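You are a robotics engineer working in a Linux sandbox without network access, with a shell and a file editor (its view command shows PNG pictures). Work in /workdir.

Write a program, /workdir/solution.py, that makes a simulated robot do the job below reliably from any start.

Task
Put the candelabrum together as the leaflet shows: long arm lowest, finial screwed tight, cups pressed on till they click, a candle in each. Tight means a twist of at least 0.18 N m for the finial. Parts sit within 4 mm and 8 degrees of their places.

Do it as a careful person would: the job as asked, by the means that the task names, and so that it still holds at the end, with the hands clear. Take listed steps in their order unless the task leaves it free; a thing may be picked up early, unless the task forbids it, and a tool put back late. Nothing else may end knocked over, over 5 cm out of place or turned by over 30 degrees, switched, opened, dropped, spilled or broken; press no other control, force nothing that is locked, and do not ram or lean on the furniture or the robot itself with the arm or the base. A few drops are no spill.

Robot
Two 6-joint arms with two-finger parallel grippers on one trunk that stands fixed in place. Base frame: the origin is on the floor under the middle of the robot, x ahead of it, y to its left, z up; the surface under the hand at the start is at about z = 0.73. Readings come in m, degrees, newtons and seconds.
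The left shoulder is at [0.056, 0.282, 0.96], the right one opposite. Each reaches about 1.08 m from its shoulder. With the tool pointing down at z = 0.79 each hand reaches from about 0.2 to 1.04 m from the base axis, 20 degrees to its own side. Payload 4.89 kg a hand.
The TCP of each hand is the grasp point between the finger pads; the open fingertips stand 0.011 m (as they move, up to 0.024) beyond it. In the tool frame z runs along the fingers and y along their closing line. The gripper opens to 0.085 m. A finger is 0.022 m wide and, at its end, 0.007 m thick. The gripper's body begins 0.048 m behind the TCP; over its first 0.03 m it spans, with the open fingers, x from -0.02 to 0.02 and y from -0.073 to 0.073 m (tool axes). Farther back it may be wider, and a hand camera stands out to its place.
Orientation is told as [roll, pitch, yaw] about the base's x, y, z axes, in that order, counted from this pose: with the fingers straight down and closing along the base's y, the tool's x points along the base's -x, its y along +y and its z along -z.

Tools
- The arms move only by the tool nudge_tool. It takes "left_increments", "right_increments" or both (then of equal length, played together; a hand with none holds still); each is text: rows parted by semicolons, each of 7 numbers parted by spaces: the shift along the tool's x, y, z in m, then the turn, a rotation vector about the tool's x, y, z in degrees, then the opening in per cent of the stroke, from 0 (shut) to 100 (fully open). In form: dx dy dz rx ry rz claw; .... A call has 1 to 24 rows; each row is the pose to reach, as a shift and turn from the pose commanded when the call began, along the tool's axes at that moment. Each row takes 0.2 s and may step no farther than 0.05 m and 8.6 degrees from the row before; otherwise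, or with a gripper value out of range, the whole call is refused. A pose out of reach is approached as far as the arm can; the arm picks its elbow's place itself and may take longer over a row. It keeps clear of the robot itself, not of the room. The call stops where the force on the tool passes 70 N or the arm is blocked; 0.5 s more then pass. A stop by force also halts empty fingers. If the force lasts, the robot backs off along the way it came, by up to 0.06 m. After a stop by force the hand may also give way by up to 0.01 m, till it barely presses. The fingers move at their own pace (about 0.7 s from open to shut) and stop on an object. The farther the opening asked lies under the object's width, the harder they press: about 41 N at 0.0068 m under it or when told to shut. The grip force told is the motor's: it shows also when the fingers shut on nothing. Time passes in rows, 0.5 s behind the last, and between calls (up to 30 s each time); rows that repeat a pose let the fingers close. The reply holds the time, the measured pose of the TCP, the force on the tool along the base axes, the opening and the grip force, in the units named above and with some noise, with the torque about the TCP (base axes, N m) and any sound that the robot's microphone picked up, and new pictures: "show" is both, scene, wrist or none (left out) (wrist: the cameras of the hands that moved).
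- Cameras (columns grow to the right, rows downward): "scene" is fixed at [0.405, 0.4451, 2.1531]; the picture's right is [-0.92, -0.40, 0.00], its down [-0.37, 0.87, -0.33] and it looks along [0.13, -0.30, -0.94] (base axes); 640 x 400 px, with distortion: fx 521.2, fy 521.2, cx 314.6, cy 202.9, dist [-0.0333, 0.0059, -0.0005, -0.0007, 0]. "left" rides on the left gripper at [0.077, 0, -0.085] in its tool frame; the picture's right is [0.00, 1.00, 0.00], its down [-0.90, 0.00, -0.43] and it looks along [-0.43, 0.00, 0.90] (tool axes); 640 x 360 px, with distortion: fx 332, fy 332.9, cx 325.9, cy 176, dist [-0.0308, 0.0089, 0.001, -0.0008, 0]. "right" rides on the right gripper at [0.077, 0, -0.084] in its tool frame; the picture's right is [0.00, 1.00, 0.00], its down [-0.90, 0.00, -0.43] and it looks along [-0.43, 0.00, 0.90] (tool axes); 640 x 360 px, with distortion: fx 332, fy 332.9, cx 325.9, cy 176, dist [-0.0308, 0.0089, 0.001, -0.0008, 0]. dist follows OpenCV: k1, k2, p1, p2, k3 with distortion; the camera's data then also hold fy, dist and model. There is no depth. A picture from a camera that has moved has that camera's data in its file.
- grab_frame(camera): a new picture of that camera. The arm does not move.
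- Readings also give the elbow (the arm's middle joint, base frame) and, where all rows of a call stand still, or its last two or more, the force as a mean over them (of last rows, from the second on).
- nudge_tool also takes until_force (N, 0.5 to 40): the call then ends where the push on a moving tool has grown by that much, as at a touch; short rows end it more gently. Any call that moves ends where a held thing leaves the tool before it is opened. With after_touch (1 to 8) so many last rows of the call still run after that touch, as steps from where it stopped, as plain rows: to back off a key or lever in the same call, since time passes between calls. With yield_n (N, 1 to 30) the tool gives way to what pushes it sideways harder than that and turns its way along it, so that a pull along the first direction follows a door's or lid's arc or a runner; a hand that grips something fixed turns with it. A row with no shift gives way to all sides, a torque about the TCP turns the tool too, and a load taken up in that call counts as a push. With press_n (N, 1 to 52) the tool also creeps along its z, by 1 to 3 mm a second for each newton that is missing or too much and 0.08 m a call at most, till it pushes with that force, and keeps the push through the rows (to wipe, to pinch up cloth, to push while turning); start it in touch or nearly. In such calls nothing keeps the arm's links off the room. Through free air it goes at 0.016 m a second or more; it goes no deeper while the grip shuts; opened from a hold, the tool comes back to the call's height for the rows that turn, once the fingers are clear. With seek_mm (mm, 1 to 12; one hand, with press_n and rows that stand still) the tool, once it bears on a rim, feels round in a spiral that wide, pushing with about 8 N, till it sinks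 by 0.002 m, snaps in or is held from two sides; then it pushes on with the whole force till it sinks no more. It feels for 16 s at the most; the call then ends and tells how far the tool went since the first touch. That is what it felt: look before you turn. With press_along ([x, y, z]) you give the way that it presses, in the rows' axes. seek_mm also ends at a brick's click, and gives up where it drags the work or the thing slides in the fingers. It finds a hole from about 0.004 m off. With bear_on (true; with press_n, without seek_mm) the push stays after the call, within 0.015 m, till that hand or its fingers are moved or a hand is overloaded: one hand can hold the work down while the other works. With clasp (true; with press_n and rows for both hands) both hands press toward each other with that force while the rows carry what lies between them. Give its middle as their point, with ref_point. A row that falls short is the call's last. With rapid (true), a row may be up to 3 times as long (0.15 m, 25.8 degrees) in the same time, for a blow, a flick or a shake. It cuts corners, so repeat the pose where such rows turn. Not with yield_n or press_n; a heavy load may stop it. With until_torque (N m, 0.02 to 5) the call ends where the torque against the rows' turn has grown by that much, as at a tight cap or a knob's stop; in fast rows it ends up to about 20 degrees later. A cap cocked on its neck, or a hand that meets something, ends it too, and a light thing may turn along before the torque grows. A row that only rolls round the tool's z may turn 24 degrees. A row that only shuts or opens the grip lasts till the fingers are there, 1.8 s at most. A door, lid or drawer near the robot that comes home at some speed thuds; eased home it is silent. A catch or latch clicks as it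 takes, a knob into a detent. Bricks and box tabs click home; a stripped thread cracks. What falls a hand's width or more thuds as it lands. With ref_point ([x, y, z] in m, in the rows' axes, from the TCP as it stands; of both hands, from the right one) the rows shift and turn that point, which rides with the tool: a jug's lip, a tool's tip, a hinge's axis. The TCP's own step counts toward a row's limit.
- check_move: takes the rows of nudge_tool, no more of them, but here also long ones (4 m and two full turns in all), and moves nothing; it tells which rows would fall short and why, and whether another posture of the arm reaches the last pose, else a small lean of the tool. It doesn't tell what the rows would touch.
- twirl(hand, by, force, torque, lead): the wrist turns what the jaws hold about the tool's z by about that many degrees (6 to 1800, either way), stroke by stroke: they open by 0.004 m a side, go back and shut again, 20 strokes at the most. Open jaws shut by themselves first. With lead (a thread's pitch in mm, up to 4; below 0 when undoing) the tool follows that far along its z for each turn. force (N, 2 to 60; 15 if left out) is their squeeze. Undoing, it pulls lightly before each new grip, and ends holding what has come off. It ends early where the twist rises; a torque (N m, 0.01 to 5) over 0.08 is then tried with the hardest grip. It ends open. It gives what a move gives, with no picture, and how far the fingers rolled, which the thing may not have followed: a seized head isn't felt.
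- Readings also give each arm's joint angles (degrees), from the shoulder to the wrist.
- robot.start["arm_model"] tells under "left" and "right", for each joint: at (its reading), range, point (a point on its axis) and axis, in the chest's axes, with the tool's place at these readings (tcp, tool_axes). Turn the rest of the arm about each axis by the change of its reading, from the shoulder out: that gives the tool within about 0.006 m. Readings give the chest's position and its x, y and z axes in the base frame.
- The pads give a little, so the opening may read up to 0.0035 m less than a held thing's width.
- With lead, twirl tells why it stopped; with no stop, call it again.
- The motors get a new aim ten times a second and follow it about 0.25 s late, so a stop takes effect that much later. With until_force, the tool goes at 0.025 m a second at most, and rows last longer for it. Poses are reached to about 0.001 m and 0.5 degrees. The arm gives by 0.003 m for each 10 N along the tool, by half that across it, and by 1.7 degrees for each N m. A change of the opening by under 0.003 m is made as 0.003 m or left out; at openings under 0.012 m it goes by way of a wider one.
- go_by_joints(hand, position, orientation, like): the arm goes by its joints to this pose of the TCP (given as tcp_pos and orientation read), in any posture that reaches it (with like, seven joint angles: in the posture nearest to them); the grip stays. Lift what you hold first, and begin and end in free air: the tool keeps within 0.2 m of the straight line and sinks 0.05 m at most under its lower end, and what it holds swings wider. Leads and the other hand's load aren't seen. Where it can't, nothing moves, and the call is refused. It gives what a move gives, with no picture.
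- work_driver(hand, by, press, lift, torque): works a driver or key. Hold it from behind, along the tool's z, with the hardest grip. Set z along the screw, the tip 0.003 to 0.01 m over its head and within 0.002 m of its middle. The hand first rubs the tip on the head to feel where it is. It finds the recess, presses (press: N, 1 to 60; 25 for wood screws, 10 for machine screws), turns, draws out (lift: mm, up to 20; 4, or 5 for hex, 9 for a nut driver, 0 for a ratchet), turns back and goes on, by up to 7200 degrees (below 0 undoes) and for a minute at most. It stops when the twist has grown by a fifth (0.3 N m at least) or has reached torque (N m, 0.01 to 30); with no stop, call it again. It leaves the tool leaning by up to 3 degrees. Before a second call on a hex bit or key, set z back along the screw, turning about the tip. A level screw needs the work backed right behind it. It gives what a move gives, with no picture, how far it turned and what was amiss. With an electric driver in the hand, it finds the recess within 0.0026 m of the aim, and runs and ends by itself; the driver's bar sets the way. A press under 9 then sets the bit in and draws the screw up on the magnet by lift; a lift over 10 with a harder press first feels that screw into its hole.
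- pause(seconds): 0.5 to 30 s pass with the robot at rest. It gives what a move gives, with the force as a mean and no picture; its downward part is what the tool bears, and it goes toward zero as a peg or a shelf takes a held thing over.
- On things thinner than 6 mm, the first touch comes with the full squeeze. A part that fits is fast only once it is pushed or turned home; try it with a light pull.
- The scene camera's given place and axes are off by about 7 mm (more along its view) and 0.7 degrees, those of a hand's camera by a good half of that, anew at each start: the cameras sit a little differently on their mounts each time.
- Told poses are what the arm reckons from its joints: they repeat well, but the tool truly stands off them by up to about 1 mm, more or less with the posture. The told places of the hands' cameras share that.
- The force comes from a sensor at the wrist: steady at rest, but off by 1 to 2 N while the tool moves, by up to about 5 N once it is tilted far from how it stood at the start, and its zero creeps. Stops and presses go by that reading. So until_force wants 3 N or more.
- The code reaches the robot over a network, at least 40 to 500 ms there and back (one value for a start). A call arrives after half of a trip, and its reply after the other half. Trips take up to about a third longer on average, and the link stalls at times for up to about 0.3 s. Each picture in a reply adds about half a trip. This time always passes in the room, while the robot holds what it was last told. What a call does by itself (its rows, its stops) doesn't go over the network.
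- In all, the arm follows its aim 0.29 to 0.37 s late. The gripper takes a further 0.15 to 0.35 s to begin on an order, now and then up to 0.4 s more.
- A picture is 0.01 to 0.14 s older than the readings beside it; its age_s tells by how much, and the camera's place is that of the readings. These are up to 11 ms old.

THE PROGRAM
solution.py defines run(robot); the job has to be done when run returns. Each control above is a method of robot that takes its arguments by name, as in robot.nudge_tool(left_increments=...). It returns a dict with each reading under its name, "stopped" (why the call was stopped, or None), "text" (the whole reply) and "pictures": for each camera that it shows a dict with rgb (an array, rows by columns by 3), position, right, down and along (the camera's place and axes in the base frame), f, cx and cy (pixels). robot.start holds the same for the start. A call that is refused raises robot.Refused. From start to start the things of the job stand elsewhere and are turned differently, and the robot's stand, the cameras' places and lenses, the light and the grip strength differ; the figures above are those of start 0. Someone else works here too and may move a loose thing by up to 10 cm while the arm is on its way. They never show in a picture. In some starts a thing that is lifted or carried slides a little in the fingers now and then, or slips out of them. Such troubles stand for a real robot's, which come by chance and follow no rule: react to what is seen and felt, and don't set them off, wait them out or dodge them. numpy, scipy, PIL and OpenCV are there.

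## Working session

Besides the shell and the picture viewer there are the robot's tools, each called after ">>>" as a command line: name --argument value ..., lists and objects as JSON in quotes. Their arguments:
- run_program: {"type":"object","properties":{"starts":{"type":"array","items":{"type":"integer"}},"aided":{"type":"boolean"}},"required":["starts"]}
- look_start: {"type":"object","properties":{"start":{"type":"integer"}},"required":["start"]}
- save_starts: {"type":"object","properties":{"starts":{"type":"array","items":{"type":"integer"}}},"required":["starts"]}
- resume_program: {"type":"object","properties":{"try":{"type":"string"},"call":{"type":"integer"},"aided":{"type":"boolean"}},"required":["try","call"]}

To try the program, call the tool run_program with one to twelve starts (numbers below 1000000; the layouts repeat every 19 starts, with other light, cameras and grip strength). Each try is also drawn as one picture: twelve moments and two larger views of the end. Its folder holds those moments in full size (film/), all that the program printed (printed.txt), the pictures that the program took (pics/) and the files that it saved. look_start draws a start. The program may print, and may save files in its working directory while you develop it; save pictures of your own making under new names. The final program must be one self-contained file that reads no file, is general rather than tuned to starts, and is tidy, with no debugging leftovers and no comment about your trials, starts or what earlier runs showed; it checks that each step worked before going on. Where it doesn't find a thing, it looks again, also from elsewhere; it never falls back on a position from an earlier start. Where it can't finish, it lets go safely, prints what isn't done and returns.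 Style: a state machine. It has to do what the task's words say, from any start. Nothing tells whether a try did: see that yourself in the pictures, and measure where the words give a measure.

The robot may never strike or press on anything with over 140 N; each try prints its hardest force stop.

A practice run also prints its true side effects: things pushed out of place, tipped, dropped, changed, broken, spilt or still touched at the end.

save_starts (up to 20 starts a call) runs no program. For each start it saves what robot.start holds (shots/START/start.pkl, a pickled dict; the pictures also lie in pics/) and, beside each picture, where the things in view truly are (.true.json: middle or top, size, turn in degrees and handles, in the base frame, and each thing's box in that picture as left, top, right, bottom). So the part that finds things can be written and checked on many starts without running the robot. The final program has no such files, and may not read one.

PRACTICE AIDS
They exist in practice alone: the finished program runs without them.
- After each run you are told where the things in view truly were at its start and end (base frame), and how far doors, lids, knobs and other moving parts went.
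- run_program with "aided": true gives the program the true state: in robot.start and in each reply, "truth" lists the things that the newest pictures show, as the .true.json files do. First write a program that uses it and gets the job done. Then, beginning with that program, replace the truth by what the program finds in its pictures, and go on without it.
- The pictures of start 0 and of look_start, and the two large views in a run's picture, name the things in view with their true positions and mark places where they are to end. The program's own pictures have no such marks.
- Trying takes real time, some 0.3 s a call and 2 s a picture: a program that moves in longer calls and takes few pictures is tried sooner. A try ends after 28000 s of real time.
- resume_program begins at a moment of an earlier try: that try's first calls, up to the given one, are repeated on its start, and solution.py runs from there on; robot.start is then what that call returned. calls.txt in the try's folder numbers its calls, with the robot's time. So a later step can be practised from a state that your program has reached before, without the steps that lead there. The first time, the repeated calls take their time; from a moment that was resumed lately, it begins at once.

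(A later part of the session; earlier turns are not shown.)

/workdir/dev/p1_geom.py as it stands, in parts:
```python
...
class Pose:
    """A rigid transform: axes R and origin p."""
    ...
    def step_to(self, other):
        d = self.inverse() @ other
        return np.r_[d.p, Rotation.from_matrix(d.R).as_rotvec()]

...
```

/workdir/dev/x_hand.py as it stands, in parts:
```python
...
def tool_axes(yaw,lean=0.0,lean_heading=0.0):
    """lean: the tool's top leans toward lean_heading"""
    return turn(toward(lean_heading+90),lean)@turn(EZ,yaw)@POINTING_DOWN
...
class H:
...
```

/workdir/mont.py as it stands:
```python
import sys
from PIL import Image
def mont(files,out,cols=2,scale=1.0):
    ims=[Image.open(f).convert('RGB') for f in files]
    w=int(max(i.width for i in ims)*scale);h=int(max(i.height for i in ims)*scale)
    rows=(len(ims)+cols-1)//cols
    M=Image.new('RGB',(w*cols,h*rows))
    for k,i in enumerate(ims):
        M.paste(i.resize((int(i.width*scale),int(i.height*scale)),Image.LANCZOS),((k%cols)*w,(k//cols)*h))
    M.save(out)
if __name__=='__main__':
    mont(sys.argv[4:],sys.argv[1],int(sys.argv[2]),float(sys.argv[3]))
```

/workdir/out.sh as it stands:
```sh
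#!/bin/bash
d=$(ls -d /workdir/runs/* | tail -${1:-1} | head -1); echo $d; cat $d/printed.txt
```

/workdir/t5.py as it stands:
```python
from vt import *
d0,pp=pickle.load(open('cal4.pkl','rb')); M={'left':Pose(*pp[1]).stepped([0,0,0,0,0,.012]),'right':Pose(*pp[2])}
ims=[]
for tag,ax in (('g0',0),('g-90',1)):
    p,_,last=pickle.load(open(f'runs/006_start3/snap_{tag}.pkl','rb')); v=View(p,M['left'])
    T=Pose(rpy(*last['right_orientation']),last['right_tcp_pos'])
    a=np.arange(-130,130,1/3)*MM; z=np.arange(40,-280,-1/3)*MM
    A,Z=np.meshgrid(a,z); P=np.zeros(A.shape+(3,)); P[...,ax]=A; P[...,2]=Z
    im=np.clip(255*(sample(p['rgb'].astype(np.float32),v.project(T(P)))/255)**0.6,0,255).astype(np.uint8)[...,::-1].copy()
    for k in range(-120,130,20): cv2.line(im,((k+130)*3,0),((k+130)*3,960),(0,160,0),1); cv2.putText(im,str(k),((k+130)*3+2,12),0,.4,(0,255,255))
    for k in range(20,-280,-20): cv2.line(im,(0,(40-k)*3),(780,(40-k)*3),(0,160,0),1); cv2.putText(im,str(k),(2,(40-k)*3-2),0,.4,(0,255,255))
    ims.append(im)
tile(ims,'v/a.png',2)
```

```bash
cd /workdir; ./out.sh; python3 mont.py v/a.png 2 1.0 runs/010_start3/snap_panheld0.png runs/010_start3/snap_panover1.png runs/011_start3/snap_cupover.png runs/012_start3/snap_candle_above.png runs/012_start3/snap_candleover.png runs/012_start3/snap_all.png
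```

```text
/workdir/runs/012_start3
0 [ 623.6 -162.7  875.4] [0.2, -0.3, -14.8] [-2.35, -3.12, 23.32] [-0.16, -0.04, 0.03]
1 [ 623.6 -162.6  875.5] [0.2, -0.3, -14.8] [-0.9, -0.49, 16.18] [-0.21, -0.11, 0.02]
2 [ 623.6 -162.5  875.6] [0.2, -0.3, -14.8] [0.39, 0.94, 12.01] [-0.21, -0.11, 0.01]
3 [ 623.6 -162.   875.6] [0.0, -0.3, -14.8] [1.92, 2.37, 5.37] [-0.29, -0.14, 0.0]
4 [ 623.5 -162.   875.7] [0.0, -0.3, -14.8] [2.82, 2.08, 0.73] [-0.29, -0.2, -0.01]
  grip 0.046 -> 0.0464 0.1
   truth candle cup [0.465, -0.295, 0.753] 178.0 90
   truth candle cup [0.624, -0.163, 0.854] 168.0 0
   truth candle cup [0.745, -0.228, 0.744] -7.0 90
   truth candle cup [0.792, -0.321, 0.744] -119.0 90
   truth candelabrum foot [0.65, -0.061, 0.785] -105.0 0
  fine [2.6  0.9  3.48] [0.199 0.201 0.5  ]
  fine [0.3  1.   1.58] [ 0.2  0.1 -0. ]
  grip 0.017 -> 0.0201 17.1
candle t 608.6 [ 484.6 -420.   816.6] [0.3, 0.2, 0.0] F [-1.1, 0.6, 0.4] T [-0.12, -0.15, -0.02] w 0.0201 17.1 j [-18.6, 10.3, 0.0, 134.2, 144.2, 89.7, -18.6]
0 [ 484.5 -420.   824.4] [0.3, 0.2, 0.0] [-0.59, 0.25, 0.24] [-0.07, -0.06, -0.02]
1 [ 484.6 -420.   832.6] [0.3, 0.2, 0.0] [-0.53, 0.09, -0.18] [-0.06, -0.03, 0.0]
2 [ 484.3 -419.8  840.7] [0.3, 0.2, 0.0] [-0.76, -0.19, -0.17] [0.01, -0.11, -0.03]
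  fine [ 0.455 -0.648 -1.12 ] [-0.3   -0.099 -0.3  ]
  fine [ 0.285 -0.915 -0.12 ] [-0.201  0.4    0.201]
   >> nudge_tool ["stopped in row 11 (right hand): the force on the tool changed by as much as was asked; the commanded pose now lies on the row's line, as far along as the tool got"]
touch t 634.2 [ 624.8 -162.2  931. ] [-0.2, -0.2, -14.2] F [-1.0, 0.9, 1.3] T [-0.1, -0.08, 0.0] w 0.0201 16.7 j [12.2, 21.9, 0.0, 95.7, 117.8, 90.2, 26.4]
dz -0.02018027826631341
0 dz -20.3 [ 624.7 -162.2  930.9] [-0.2, -0.3, -14.2] [-1.26, 0.62, 3.21] [-0.08, -0.11, 0.0]
1 dz -20.3 [ 624.7 -162.2  930.9] [-0.2, -0.3, -14.3] [-1.68, 0.42, 5.44] [-0.11, -0.06, 0.0]
2 dz -20.3 [ 624.8 -162.1  930.9] [-0.2, -0.3, -14.3] [-2.1, 0.33, 7.62] [-0.12, -0.08, 0.0]
3 dz -20.3 [ 624.8 -162.1  930.9] [-0.2, -0.4, -14.3] [-2.56, 0.19, 9.72] [-0.15, -0.03, 0.0]
4 dz -20.4 [ 624.8 -162.   930.8] [-0.2, -0.4, -14.3] [-2.98, 0.08, 11.88] [-0.14, -0.06, 0.0]
  grip 0.04 -> 0.0396 0.0
   truth dinner candle [0.624, -0.163, 0.902] -104.0 0
   truth dinner candle [0.542, -0.42, 0.788] -90.0 0
   truth dinner candle [0.599, -0.42, 0.788] -90.0 0
   truth dinner candle [0.656, -0.42, 0.788] -90.0 0
```

View /workdir/v/a.png

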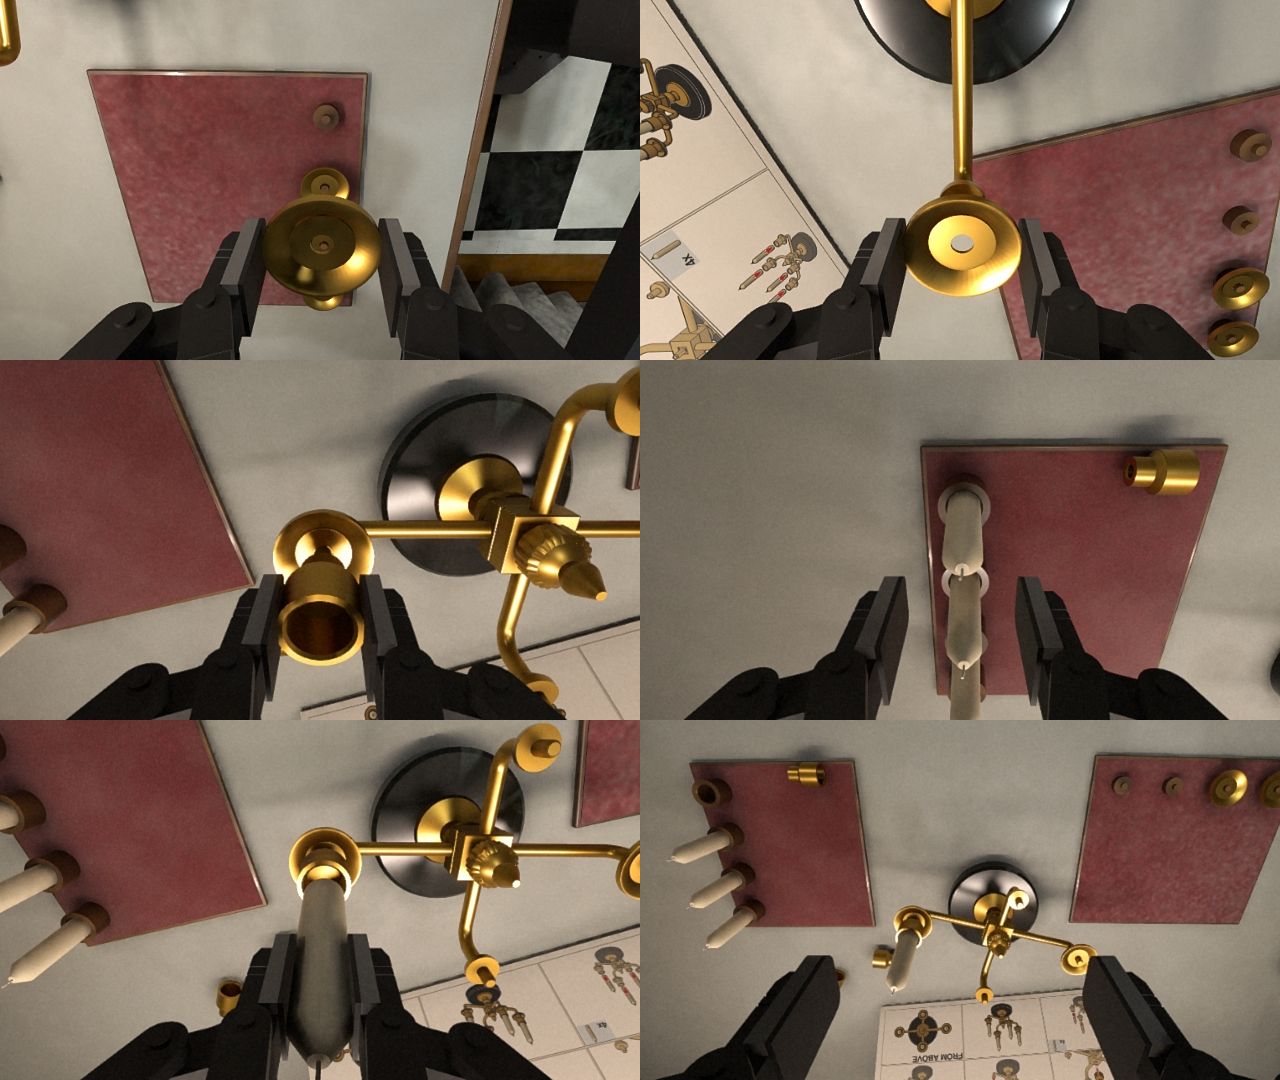

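```bash
cd /workdir; cat t3.py | head -40; python3 -c "
import pickle
d,pp=pickle.load(open('cal4.pkl','rb')); print(d)
s=pickle.load(open('shots/0/start.pkl','rb')); print(s.keys()); print(s['arm_model']['right']); print({k:v for k,v in s['pictures']['left'].items() if k!='rgb'})
"; python3 t4.py 2>&1 | grep -v '^[a-z] \[' ; ls runs/004_start3 | head -40
```

```text
from vt import *
d0,pp=pickle.load(open('cal4.pkl','rb')); M={'left':Pose(*pp[1]),'right':Pose(*pp[2])}
ims=[]
for tag,hand,tip in [('fing100','right',11),('fing55','right',21),('fing35','right',23),('fing25','right',23.5),('fing0','right',24),('lfoot10','left',11),('foot6','right',11)]:
    v=snap(4,tag,hand,M[hand]); o=v.opening*500
    def build(d):
        s=Shape('black')
        s.box((-d['w'],d['o'],d['tip']-d['L']),(d['w'],d['o']+d['t'],d['tip'])).box((-d['w'],-d['o']-d['t'],d['tip']-d['L']),(d['w'],-d['o'],d['tip']))
        return {'f':s.done()}
    d=dict(w=11,o=o,t=7.5,tip=tip,L=37.5)
    print(tag,o)
    d,P,_=bundle(build,d,['o','tip','t'],{'t':v.tool},[(v,'f','t')],M,spans=(5,3,2,1.5,1.5),posefree={'t':[1]})
    print((v.tool.step_to(P['t'])*1e3).round(2))
    ims.append(overlay(v,[(build(d)['f'],P['t'])],size=900,pad=30))
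tile([ims[i] for i in (0,2,5,6)],'v/a.png',2)
{'R': np.float64(66.22769809430137), 'z0': np.float64(1.856723470014921), 'z1': np.float64(22.445638757467037), 'R2': 62, 'z2': 24.5, 'rb': np.float64(30.0), 'db': np.float64(1.6881358330317418), 'zb0': np.float64(25.783063584348763), 'zb1': np.float64(30.23569036623751), 'rn': 11, 'zn': 37, 'rf': np.float64(17.205982992673118), 'zf0': np.float64(66.42520075061915), 'zf1': np.float64(70.4995220093434), 'h': np.float64(5.700429792654017), 'zs': np.float64(97.56713888223986), 'rs': np.float64(3.8449752587015835), 'rt': np.float64(3.1026987527482786), 'zt': np.float64(110.69289469255455), 'rk': np.float64(13.421669217676241), 'zk': np.float64(50.420929279999655)}
dict_keys(['stopped', 'text', 'clock', 'left_tcp_pos', 'left_orientation', 'left_force', 'left_wrist_torque', 'left_grip_width', 'left_grip_force', 'left_joint angles', 'left_elbow', 'right_tcp_pos', 'right_orientation', 'right_force', 'right_wrist_torque', 'right_grip_width', 'right_grip_force', 'right_joint angles', 'right_elbow', 'chest position', 'chest axes', 'pictures', 'arm_model'])
{'at': [9.05, 14.75, 0.0, 90.8, 105.58, 90.02, 9.05], 'range': [[-170.0, 170.0], [-95.0, 112.0], [0.0, 0.0], [2.0, 164.0], [-66.0, 273.0], [-170.0, 170.0], [-175.0, 175.0]], 'point': [[0.06, -0.42, 0.0], [0.0383, -0.2837, 0.0], [0.0383, -0.2837, 0.0], [0.1658, -0.3961, 0.411], [0.5387, -0.3367, 0.3059], [0.5187, -0.2113, 0.3059], [0.6175, -0.1956, 0.2059]], 'axis': [[0.0, 0.0, 1.0], [-0.1572, 0.9876, 0.0], [0.0, 0.0, 0.0], [-0.1572, 0.9876, 0.0], [0.1572, -0.9876, 0.0], [-0.9876, -0.1572, -0.0005], [0.0005, -0.0003, -1.0]], 'slides': [False, False, False, False, False, False, False], 'tcp': [0.6176, -0.1956, 0.0639], 'tool_axes': [[-1.0, 0.0001, -0.0005], [0.0001, 1.0, -0.0003], [0.0005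, -0.0003, -1.0]]}
{'position': array([0.4497, 0.2726, 1.153 ]), 'right': array([ 9.0e-04,  1.0e+00, -1.2e-03]), 'down': array([ 9.032e-01, -3.000e-04,  4.291e-01]), 'along': array([ 0.4291, -0.0014, -0.9032]), 'f': 332.0, 'cx': 325.9, 'cy': 176.0, 'fy': 332.9, 'dist': array([-0.0308,  0.0089,  0.001 , -0.0008,  0.    ]), 'model': 'radial', 'age_s': 0.039}
med res 0.239 n 1050 1127
{'rn': 9.49, 'z1': 12.25, 'R': 14.54, 'z2': 16.22, 'H': 36.5, 'ri': 12.1, 'rh': 4.63}
med res 0.353 n 707 793
{'r0': 10.73, 'R': 14.31, 'z1': 4.52, 'z2': 15.59, 'rn': 5.36, 'z3': 22.97, 'z4': 23.61, 'rk': 7.62, 'z5': 29.84, 'rt': 2.69, 'H': 40.62}
med res 0.281 n 2186 2633
{'r0': 14.0, 'z0': 0.0, 'R': 22.91, 'z1': 3.02, 'H': 7.09, 'zi': 2.11, 'ri': 13.25, 'zh': 2.23, 'rh': 4.63}
med res 0.442 n 2556 2975
{'R': 10.35, 'z1': 82.4, 'rt': 2.82, 'H': 92.09, 'ro': 17.01, 'h': 15.2}
med res 0.446 n 10809 13898
{'hw': 15.62, 'hh': 14.1, 'ho': 6.9, 'L': 105.94, 'L2': 68.52, 'H': 46.87, 'H2': 57.06, 'b': 11.27, 'rr': 4.41, 'rc': 6.35, 'dc': 21.81, 'rf': 11.12, 'df0': 16.04, 'df': 12.39, 'rp': 3.87, 'rt': 2.88}
calls.txt
film
film.png
pics
printed.txt
snap_arm0.pkl
snap_arm0.png
snap_arm1.pkl
snap_arm1.png
snap_arm2.pkl
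snap_arm2.png
snap_arm3.pkl
snap_arm3.png
snap_arm4.pkl
snap_arm4.png
snap_cand0.pkl
snap_cand0.png
snap_cand1.pkl
snap_cand1.png
snap_cup0.pkl
snap_cup0.png
snap_cup1.pkl
snap_cup1.png
snap_cup2.pkl
snap_cup2.png
snap_fin0.pkl
snap_fin0.png
snap_fing0.pkl
snap_fing0.png
snap_fing100.pkl
snap_fing100.png
snap_fing25.pkl
snap_fing25.png
snap_fing35.pkl
snap_fing35.png
snap_fing55.pkl
snap_fing55.png
snap_foot0.pkl
snap_foot0.png
snap_foot1.pkl
```

```bash
cd /workdir; python3 mont.py v/a.png 4 0.6 $(for i in 0 1 2 3 4 5 6 7 8 9 10 11 12 13 14 15 16 17 18; do echo shots/$i/pics/000_scene.png; done)
```

```text
(no output)
```

View /workdir/v/a.png

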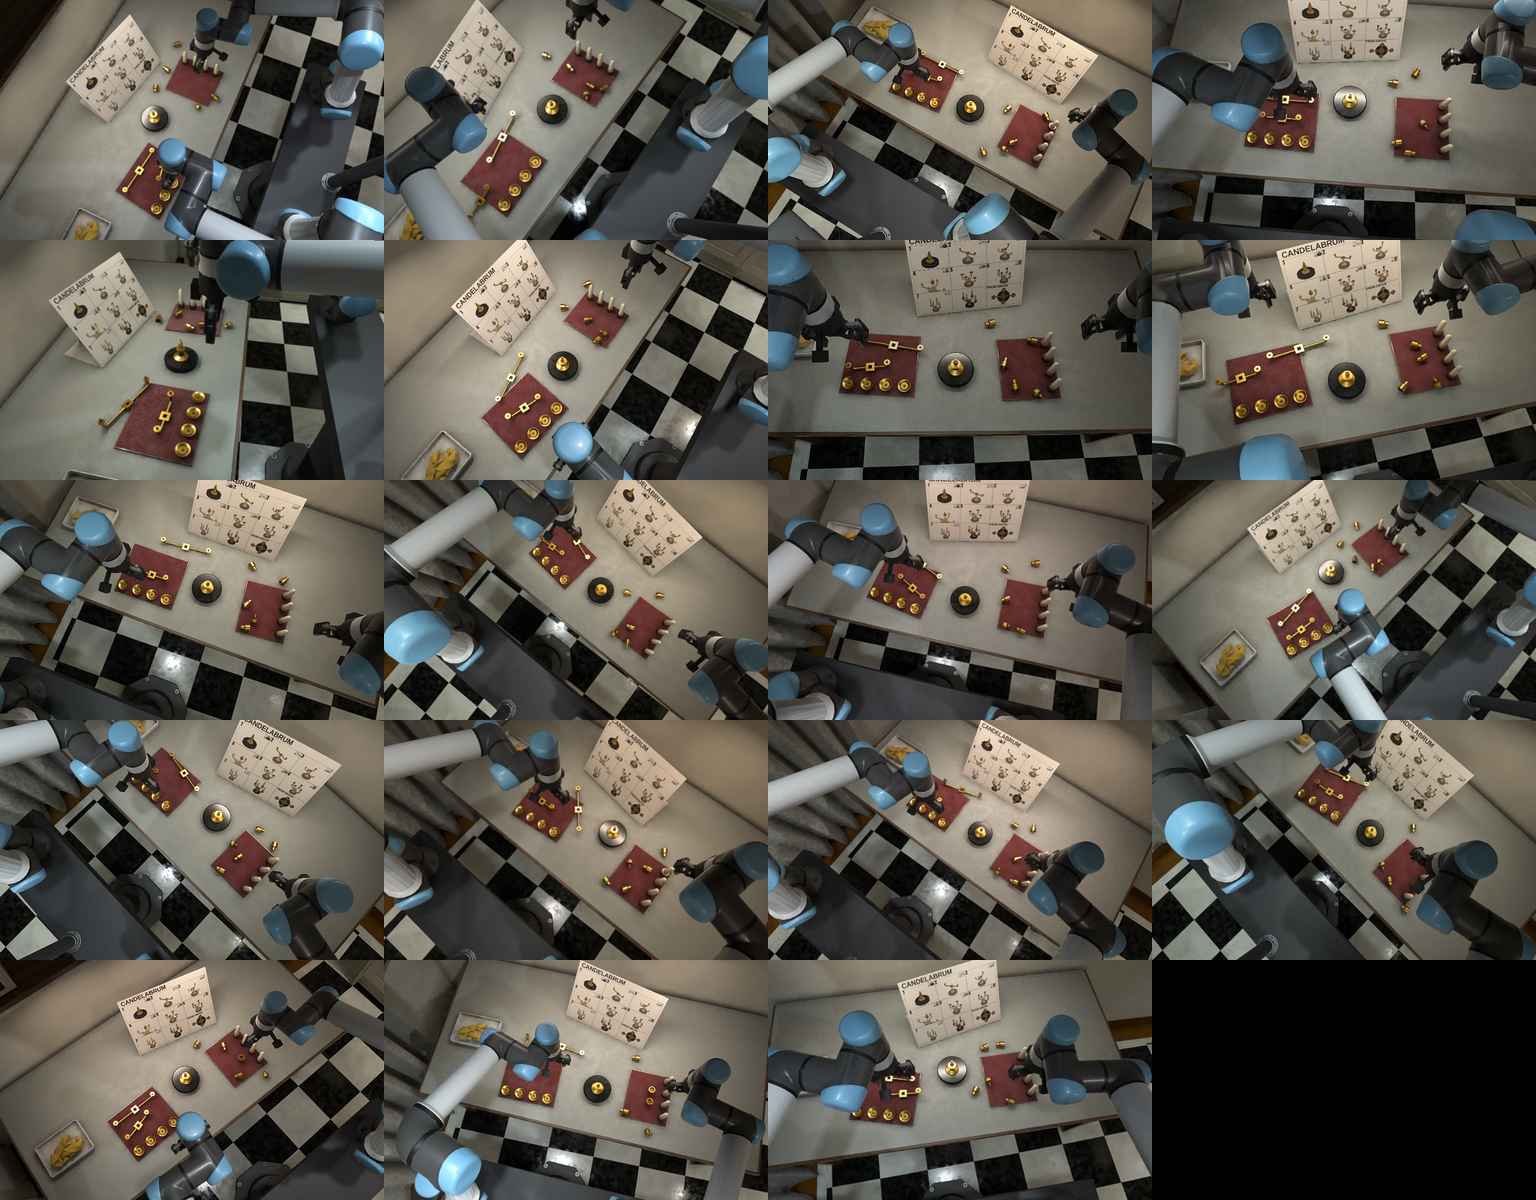

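```bash
cd /workdir; python3 - <<'EOF'
import pickle,numpy as np
for s in range(19):
    d=pickle.load(open(f'shots/{s}/start.pkl','rb'))
    print(s,d['left_tcp_pos'],d['right_tcp_pos'],d['left_orientation'],d['chest position'],d['arm_model']['left']['point'][0], d['pictures']['left']['f'],d['pictures']['right']['f'])
EOF
cat > dev/e9.py <<'EOF'
def run(robot):
    L,R=H(robot,'left'),H(robot,'right')
    for goal in ([0.96,-0.32,0.76],[0.96,-0.32,0.88],[0.96,-0.32,0.90],[0.96,-0.32,0.93],[0.85,-0.05,1.04],[0.79,-0.05,1.04],[0.75,0.0,1.04],[0.3,-0.5,1.1],[0.3,-0.4,0.8],[0.8,0.2,0.87]):
        r=R.aim.step_to(Pose(tool_axes(0),goal))
        o=robot.check_move(right_increments=' '.join('%.4f'%v for v in np.r_[r[:3],np.degrees(r[3:]),100]))
        print(goal,o)
EOF
cat dev/p1_geom.py dev/x_hand.py dev/e9.py > solution.py
```

```text
0 [0.5277, 0.2725, 1.0676] [0.6177, -0.1955, 1.0241] [0.0, 0.0, 0.0] [-0.0001, 0.0001, 0.96] [0.06, 0.42, 0.0] 332.0 332.0
1 [0.6573, 0.1693, 1.0427] [0.5941, -0.3097, 1.0445] [0.0, 0.1, 0.0] [0.0001, 0.0002, 0.9602] [0.06, 0.42, 0.0] 332.0 332.0
2 [0.5311, 0.181, 1.036] [0.6501, -0.4736, 1.0612] [0.1, 0.1, 0.1] [0.0002, 0.0002, 0.96] [0.06, 0.42, 0.0] 332.0 332.0
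3 [0.5511, 0.1029, 1.0534] [0.6976, -0.3911, 1.0032] [-0.1, 0.0, 0.0] [0.0001, 0.0002, 0.9599] [0.06, 0.42, 0.0] 332.0 332.0
4 [0.5402, 0.1496, 1.0752] [0.6808, -0.3359, 1.0238] [0.0, 0.1, 0.0] [0.0001, -0.0001, 0.96] [0.06, 0.42, 0.0] 332.0 332.0
5 [0.5251, 0.1962, 0.985] [0.6835, -0.4005, 1.0297] [0.0, 0.0, 0.0] [-0.0, 0.0, 0.9598] [0.06, 0.42, 0.0] 332.0 332.0
6 [0.6092, 0.2403, 1.0855] [0.6521, -0.4411, 1.0275] [0.0, 0.0, 0.0] [0.0, 0.0002, 0.9599] [0.06, 0.42, 0.0] 332.0 332.0
7 [0.7113, 0.3405, 1.0238] [0.6364, -0.183, 0.9808] [0.0, 0.0, 0.0] [0.0, -0.0001, 0.96] [0.06, 0.42, 0.0] 332.0 332.0
8 [0.5787, 0.1713, 1.0485] [0.6109, -0.4958, 1.042] [0.0, 0.0, 0.0] [-0.0001, -0.0002, 0.9598] [0.06, 0.42, 0.0] 332.0 332.0
9 [0.6696, 0.2577, 1.014] [0.6297, -0.3776, 1.0057] [0.0, 0.0, -0.1] [0.0, -0.0002, 0.96] [0.06, 0.42, 0.0] 332.0 332.0
10 [0.541, 0.1468, 1.0373] [0.5787, -0.4037, 1.0138] [0.0, -0.1, 0.0] [-0.0, 0.0001, 0.96] [0.06, 0.42, 0.0] 332.0 332.0
11 [0.5333, 0.1725, 1.0688] [0.6455, -0.248, 1.0577] [0.0, 0.0, 0.0] [-0.0, 0.0001, 0.9598] [0.06, 0.42, 0.0] 332.0 332.0
12 [0.5762, 0.1989, 0.98] [0.6392, -0.411, 0.995] [0.0, 0.0, -0.1] [0.0002, -0.0001, 0.96] [0.06, 0.42, 0.0] 332.0 332.0
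13 [0.5927, 0.1104, 1.0012] [0.6102, -0.4335, 1.0719] [0.0, 0.0, 0.0] [-0.0, 0.0, 0.96] [0.06, 0.42, 0.0] 332.0 332.0
14 [0.6637, 0.11, 0.9947] [0.687, -0.3882, 1.0377] [0.0, 0.0, 0.0] [0.0001, 0.0001, 0.96] [0.06, 0.42, 0.0] 332.0 332.0
15 [0.6527, 0.2288, 0.9987] [0.5304, -0.1813, 1.0785] [0.0, 0.0, 0.0] [-0.0001, 0.0001, 0.9599] [0.06, 0.42, 0.0] 332.0 332.0
16 [0.5033, 0.2472, 1.0741] [0.661, -0.2163, 1.0036] [0.0, 0.0, 0.0] [0.0, 0.0001, 0.96] [0.06, 0.42, 0.0] 332.0 332.0
17 [0.6105, 0.1019, 0.9801] [0.5767, -0.407, 1.0665] [0.0, 0.1, 0.0] [0.0001, 0.0, 0.9603] [0.06, 0.42, 0.0] 332.0 332.0
18 [0.5526, 0.0928, 1.0628] [0.5256, -0.3358, 1.0031] [0.0, 0.0, 0.0] [0.0, 0.0001, 0.96] [0.06, 0.42, 0.0] 332.0 332.0
```

>>> run_program --starts '[3]' --aided true

```text
start 3: the program ran to its end; ended at 2 s after 10 calls; force stops 0; side effects: none; picture: runs/013_start3/film.png
truly, at the start (base frame, m): candelabrum foot middle [0.65, -0.061, 0.785], turned -105.0 degrees; long arm middle [0.64, 0.194, 0.761], turned -91.0 degrees; short arm middle [0.565, 0.195, 0.766], turned -91.0 degrees; drip pan middle [0.482, 0.295, 0.751], turned -91.0 degrees; dinner candle middle [0.485, -0.42, 0.788], turned -90.0 degrees; drip pan middle [0.481, 0.229, 0.751], turned -91.0 degrees; dinner candle middle [0.542, -0.42, 0.788], turned -90.0 degrees; drip pan middle [0.48, 0.163, 0.751], turned -91.0 degrees; dinner candle middle [0.599, -0.42, 0.788], turned -90.0 degrees; drip pan middle [0.479, 0.097, 0.751], turned -91.0 degrees; dinner candle middle [0.656, -0.42, 0.788], turned -90.0 degrees; finial middle [0.577, -0.35, 0.751], turned -43.0 degrees; candle cup middle [0.465, -0.295, 0.752], turned 178.0 degrees; candle cup middle [0.501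, -0.244, 0.752], turned 9.0 degrees; candle cup middle [0.745, -0.228, 0.744], turned -7.0 degrees; candle cup middle [0.792, -0.321, 0.744], turned -119.0 degrees
truly, at the end (base frame, m): candelabrum foot middle [0.65, -0.061, 0.785], turned -105.0 degrees; long arm middle [0.64, 0.194, 0.761], turned -91.0 degrees; short arm middle [0.565, 0.195, 0.766], turned -91.0 degrees; drip pan middle [0.482, 0.295, 0.751], turned -91.0 degrees; dinner candle middle [0.485, -0.42, 0.788], turned -90.0 degrees; drip pan middle [0.481, 0.229, 0.751], turned -91.0 degrees; dinner candle middle [0.542, -0.42, 0.788], turned -90.0 degrees; drip pan middle [0.48, 0.163, 0.751], turned -91.0 degrees; dinner candle middle [0.599, -0.42, 0.788], turned -90.0 degrees; drip pan middle [0.479, 0.097, 0.751], turned -91.0 degrees; dinner candle middle [0.656, -0.42, 0.788], turned -90.0 degrees; finial middle [0.577, -0.35, 0.751], turned -43.0 degrees; candle cup middle [0.465, -0.295, 0.752], turned 178.0 degrees; candle cup middle [0.501, -0.244, 0.752], turned 9.0 degrees; candle cup middle [0.745, -0.228, 0.744], turned -7.0 degrees; candle cup middle [0.792, -0.321, 0.744], turned -119.0 degrees
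nd (1 is at the shoulder); short by 0.072 m and 0.0 degrees; no clear posture reaches the last pose from here; it does with the tool turned by [21.0, -21.0, 0.0] degrees about the base axes)', 'truth': [{'name': 'candelabrum foot', 'centre': [0.65, -0.061, 0.785], 'size': [0.132, 0.132, 0.11], 'yaw': -105.0, 'tilt': 0, 'foot_top_z': [0.73, 0.84]}, {'name': 'long arm', 'centre': [0.64, 0.194, 0.761], 'size': [0.232, 0.032, 0.046], 'yaw': -91.0, 'tilt': 0, 'foot_top_z': [0.738, 0.784]}, {'name': 'short arm', 'centre': [0.565, 0.195, 0.766], 'size': [0.158, 0.032, 0.056], 'yaw': -91.0, 'tilt': 0, 'foot_top_z': [0.738, 0.794]}, {'name': 'drip pan', 'centre': [0.482, 0.295, 0.751], 'size': [0.045, 0.045, 0.007], 'yaw': -91.0, 'tilt': 0, 'foot_top_z': [0.748, 0.755]}, {'name': 'dinner candle', 'centre': [0.485, -0.42, 0.788], 'size': [0.021, 0.02, 0.1], 'yaw': -90.0, 'tilt': 0, 'foot_top_z': [0.738, 0.838]}, {'name': 'drip pan', 'centre': [0.481, 0.229, 0.751], 'size': [0.045, 0.045, 0.007], 'yaw': -91.0, 'tilt': 0, 'foot_top_z': [0.748, 0.755]}, {'name': 'dinner candle', 'centre': [0.542, -0.42, 0.788], 'size': [0.021, 0.02, 0.1], 'yaw': -90.0, 'tilt': 0, 'foot_top_z': [0.738, 0.838]}, {'name': 'drip pan', 'centre': [0.48, 0.163, 0.751], 'size': [0.045, 0.045, 0.007], 'yaw': -91.0, 'tilt': 0, 'foot_top_z': [0.748, 0.755]}, {'name': 'dinner candle', 'centre': [0.599, -0.42, 0.788], 'size': [0.021, 0.02, 0.1], 'yaw': -90.0, 'tilt': 0, 'foot_top_z': [0.738, 0.838]}, {'name': 'drip pan', 'centre': [0.479, 0.097, 0.751], 'size': [0.045, 0.045, 0.007], 'yaw': -91.0, 'tilt': 0, 'foot_top_z': [0.748, 0.755]}, {'name': 'dinner candle', 'centre': [0.656, -0.42, 0.788], 'size': [0.021, 0.02, 0.1], 'yaw': -90.0, 'tilt': 0, 'foot_top_z': [0.738, 0.838]}, {'name': 'finial', 'centre': [0.577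, -0.35, 0.751], 'size': [0.028, 0.027, 0.041], 'yaw': -43.0, 'tilt': 90, 'foot_top_z': [0.738, 0.765]}, {'name': 'candle cup', 'centre': [0.465, -0.295, 0.752], 'size': [0.029, 0.028, 0.036], 'yaw': 178.0, 'tilt': 90, 'foot_top_z': [0.738, 0.766]}, {'name': 'candle cup', 'centre': [0.501, -0.244, 0.752], 'size': [0.029, 0.028, 0.036], 'yaw': 9.0, 'tilt': 90, 'foot_top_z': [0.738, 0.766]}, {'name': 'candle cup', 'centre': [0.745, -0.228, 0.744], 'size': [0.029, 0.028, 0.036], 'yaw': -7.0, 'tilt': 90, 'foot_top_z': [0.73, 0.758]}, {'name': 'candle cup', 'centre': [0.792, -0.321, 0.744], 'size': [0.029, 0.028, 0.036], 'yaw': -119.0, 'tilt': 90, 'foot_top_z': [0.73, 0.758]}], 'pictures': {}}
```

```bash
cd /workdir; ./out.sh | cut -c1-600
```

```text
/workdir/runs/013_start3
[0.96, -0.32, 0.76] {'stopped': None, 'text': 'every row is in reach', 'every row is in reach': '', 'truth': [{'name': 'candelabrum foot', 'centre': [0.65, -0.061, 0.785], 'size': [0.132, 0.132, 0.11], 'yaw': -105.0, 'tilt': 0, 'foot_top_z': [0.73, 0.84]}, {'name': 'long arm', 'centre': [0.64, 0.194, 0.761], 'size': [0.232, 0.032, 0.046], 'yaw': -91.0, 'tilt': 0, 'foot_top_z': [0.738, 0.784]}, {'name': 'short arm', 'centre': [0.565, 0.195, 0.766], 'size': [0.158, 0.032, 0.056], 'yaw': -91.0, 'tilt': 0, 'foot_top_z': [0.738, 0.794]}, {'name': 'drip pan', 'centre': [0.482, 0.295, 0.751], 'size':
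[0.96, -0.32, 0.88] {'stopped': None, 'text': 'every row is in reach', 'every row is in reach': '', 'truth': [{'name': 'candelabrum foot', 'centre': [0.65, -0.061, 0.785], 'size': [0.132, 0.132, 0.11], 'yaw': -105.0, 'tilt': 0, 'foot_top_z': [0.73, 0.84]}, {'name': 'long arm', 'centre': [0.64, 0.194, 0.761], 'size': [0.232, 0.032, 0.046], 'yaw': -91.0, 'tilt': 0, 'foot_top_z': [0.738, 0.784]}, {'name': 'short arm', 'centre': [0.565, 0.195, 0.766], 'size': [0.158, 0.032, 0.056], 'yaw': -91.0, 'tilt': 0, 'foot_top_z': [0.738, 0.794]}, {'name': 'drip pan', 'centre': [0.482, 0.295, 0.751], 'size':
[0.96, -0.32, 0.9] {'stopped': None, 'text': 'every row is in reach', 'every row is in reach': '', 'truth': [{'name': 'candelabrum foot', 'centre': [0.65, -0.061, 0.785], 'size': [0.132, 0.132, 0.11], 'yaw': -105.0, 'tilt': 0, 'foot_top_z': [0.73, 0.84]}, {'name': 'long arm', 'centre': [0.64, 0.194, 0.761], 'size': [0.232, 0.032, 0.046], 'yaw': -91.0, 'tilt': 0, 'foot_top_z': [0.738, 0.784]}, {'name': 'short arm', 'centre': [0.565, 0.195, 0.766], 'size': [0.158, 0.032, 0.056], 'yaw': -91.0, 'tilt': 0, 'foot_top_z': [0.738, 0.794]}, {'name': 'drip pan', 'centre': [0.482, 0.295, 0.751], 'size': 
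[0.96, -0.32, 0.93] {'stopped': None, 'text': 'right hand would fall short: row 1 (row 1: joint 3 at its end (1 is at the shoulder); short by 0.006 m and 0.0 degrees; no clear posture reaches the last pose from here; it does with the tool turned by [0.0, -15.0, 0.0] degrees about the base axes)', 'right hand would fall short': 'row 1 (row 1: joint 3 at its end (1 is at the shoulder); short by 0.006 m and 0.0 degrees; no clear posture reaches the last pose from here; it does with the tool turned by [0.0, -15.0, 0.0] degrees about the base axes)', 'truth': [{'name': 'candelabrum foot', 'centre':
[0.85, -0.05, 1.04] {'stopped': None, 'text': 'right hand would fall short: row 1 (row 1: joint 3 at its end (1 is at the shoulder); short by 0.011 m and 0.0 degrees; no clear posture reaches the last pose from here; it does with the tool turned by [21.0, -21.0, 0.0] degrees about the base axes)', 'right hand would fall short': 'row 1 (row 1: joint 3 at its end (1 is at the shoulder); short by 0.011 m and 0.0 degrees; no clear posture reaches the last pose from here; it does with the tool turned by [21.0, -21.0, 0.0] degrees about the base axes)', 'truth': [{'name': 'candelabrum foot', 'centre
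[0.79, -0.05, 1.04] {'stopped': None, 'text': 'every row is in reach', 'every row is in reach': '', 'truth': [{'name': 'candelabrum foot', 'centre': [0.65, -0.061, 0.785], 'size': [0.132, 0.132, 0.11], 'yaw': -105.0, 'tilt': 0, 'foot_top_z': [0.73, 0.84]}, {'name': 'long arm', 'centre': [0.64, 0.194, 0.761], 'size': [0.232, 0.032, 0.046], 'yaw': -91.0, 'tilt': 0, 'foot_top_z': [0.738, 0.784]}, {'name': 'short arm', 'centre': [0.565, 0.195, 0.766], 'size': [0.158, 0.032, 0.056], 'yaw': -91.0, 'tilt': 0, 'foot_top_z': [0.738, 0.794]}, {'name': 'drip pan', 'centre': [0.482, 0.295, 0.751], 'size':
[0.75, 0.0, 1.04] {'stopped': None, 'text': 'every row is in reach', 'every row is in reach': '', 'truth': [{'name': 'candelabrum foot', 'centre': [0.65, -0.061, 0.785], 'size': [0.132, 0.132, 0.11], 'yaw': -105.0, 'tilt': 0, 'foot_top_z': [0.73, 0.84]}, {'name': 'long arm', 'centre': [0.64, 0.194, 0.761], 'size': [0.232, 0.032, 0.046], 'yaw': -91.0, 'tilt': 0, 'foot_top_z': [0.738, 0.784]}, {'name': 'short arm', 'centre': [0.565, 0.195, 0.766], 'size': [0.158, 0.032, 0.056], 'yaw': -91.0, 'tilt': 0, 'foot_top_z': [0.738, 0.794]}, {'name': 'drip pan', 'centre': [0.482, 0.295, 0.751], 'size': [
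[0.3, -0.5, 1.1] {'stopped': None, 'text': 'every row is in reach', 'every row is in reach': '', 'truth': [{'name': 'candelabrum foot', 'centre': [0.65, -0.061, 0.785], 'size': [0.132, 0.132, 0.11], 'yaw': -105.0, 'tilt': 0, 'foot_top_z': [0.73, 0.84]}, {'name': 'long arm', 'centre': [0.64, 0.194, 0.761], 'size': [0.232, 0.032, 0.046], 'yaw': -91.0, 'tilt': 0, 'foot_top_z': [0.738, 0.784]}, {'name': 'short arm', 'centre': [0.565, 0.195, 0.766], 'size': [0.158, 0.032, 0.056], 'yaw': -91.0, 'tilt': 0, 'foot_top_z': [0.738, 0.794]}, {'name': 'drip pan', 'centre': [0.482, 0.295, 0.751], 'size': [0
[0.3, -0.4, 0.8] {'stopped': None, 'text': "right hand would fall short: row 1 (row 1: the arm would meet the robot's body; short by 0.022 m and 0.0 degrees; no clear posture reaches the last pose from here; it does with the tool turned by [-11.0, 11.0, 0.0] degrees about the base axes)", 'right hand would fall short': "row 1 (row 1: the arm would meet the robot's body; short by 0.022 m and 0.0 degrees; no clear posture reaches the last pose from here; it does with the tool turned by [-11.0, 11.0, 0.0] degrees about the base axes)", 'truth': [{'name': 'candelabrum foot', 'centre': [0.65, -0.06
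[0.8, 0.2, 0.87] {'stopped': None, 'text': 'right hand would fall short: row 1 (row 1: joint 3 at its end (1 is at the shoulder); short by 0.072 m and 0.0 degrees; no clear posture reaches the last pose from here; it does with the tool turned by [21.0, -21.0, 0.0] degrees about the base axes)', 'right hand would fall short': 'row 1 (row 1: joint 3 at its end (1 is at the shoulder); short by 0.072 m and 0.0 degrees; no clear posture reaches the last pose from here; it does with the tool turned by [21.0, -21.0, 0.0] degrees about the base axes)', 'truth': [{'name': 'candelabrum foot', 'centre': 
```

```bash
cd /workdir; python3 t5.py; python3 -c "
import pickle
for t in ('g0','g-90'): print(pickle.load(open(f'runs/006_start3/snap_{t}.pkl','rb'))[2]['right_grip_width'])"
```

```text
0.036
0.036
```

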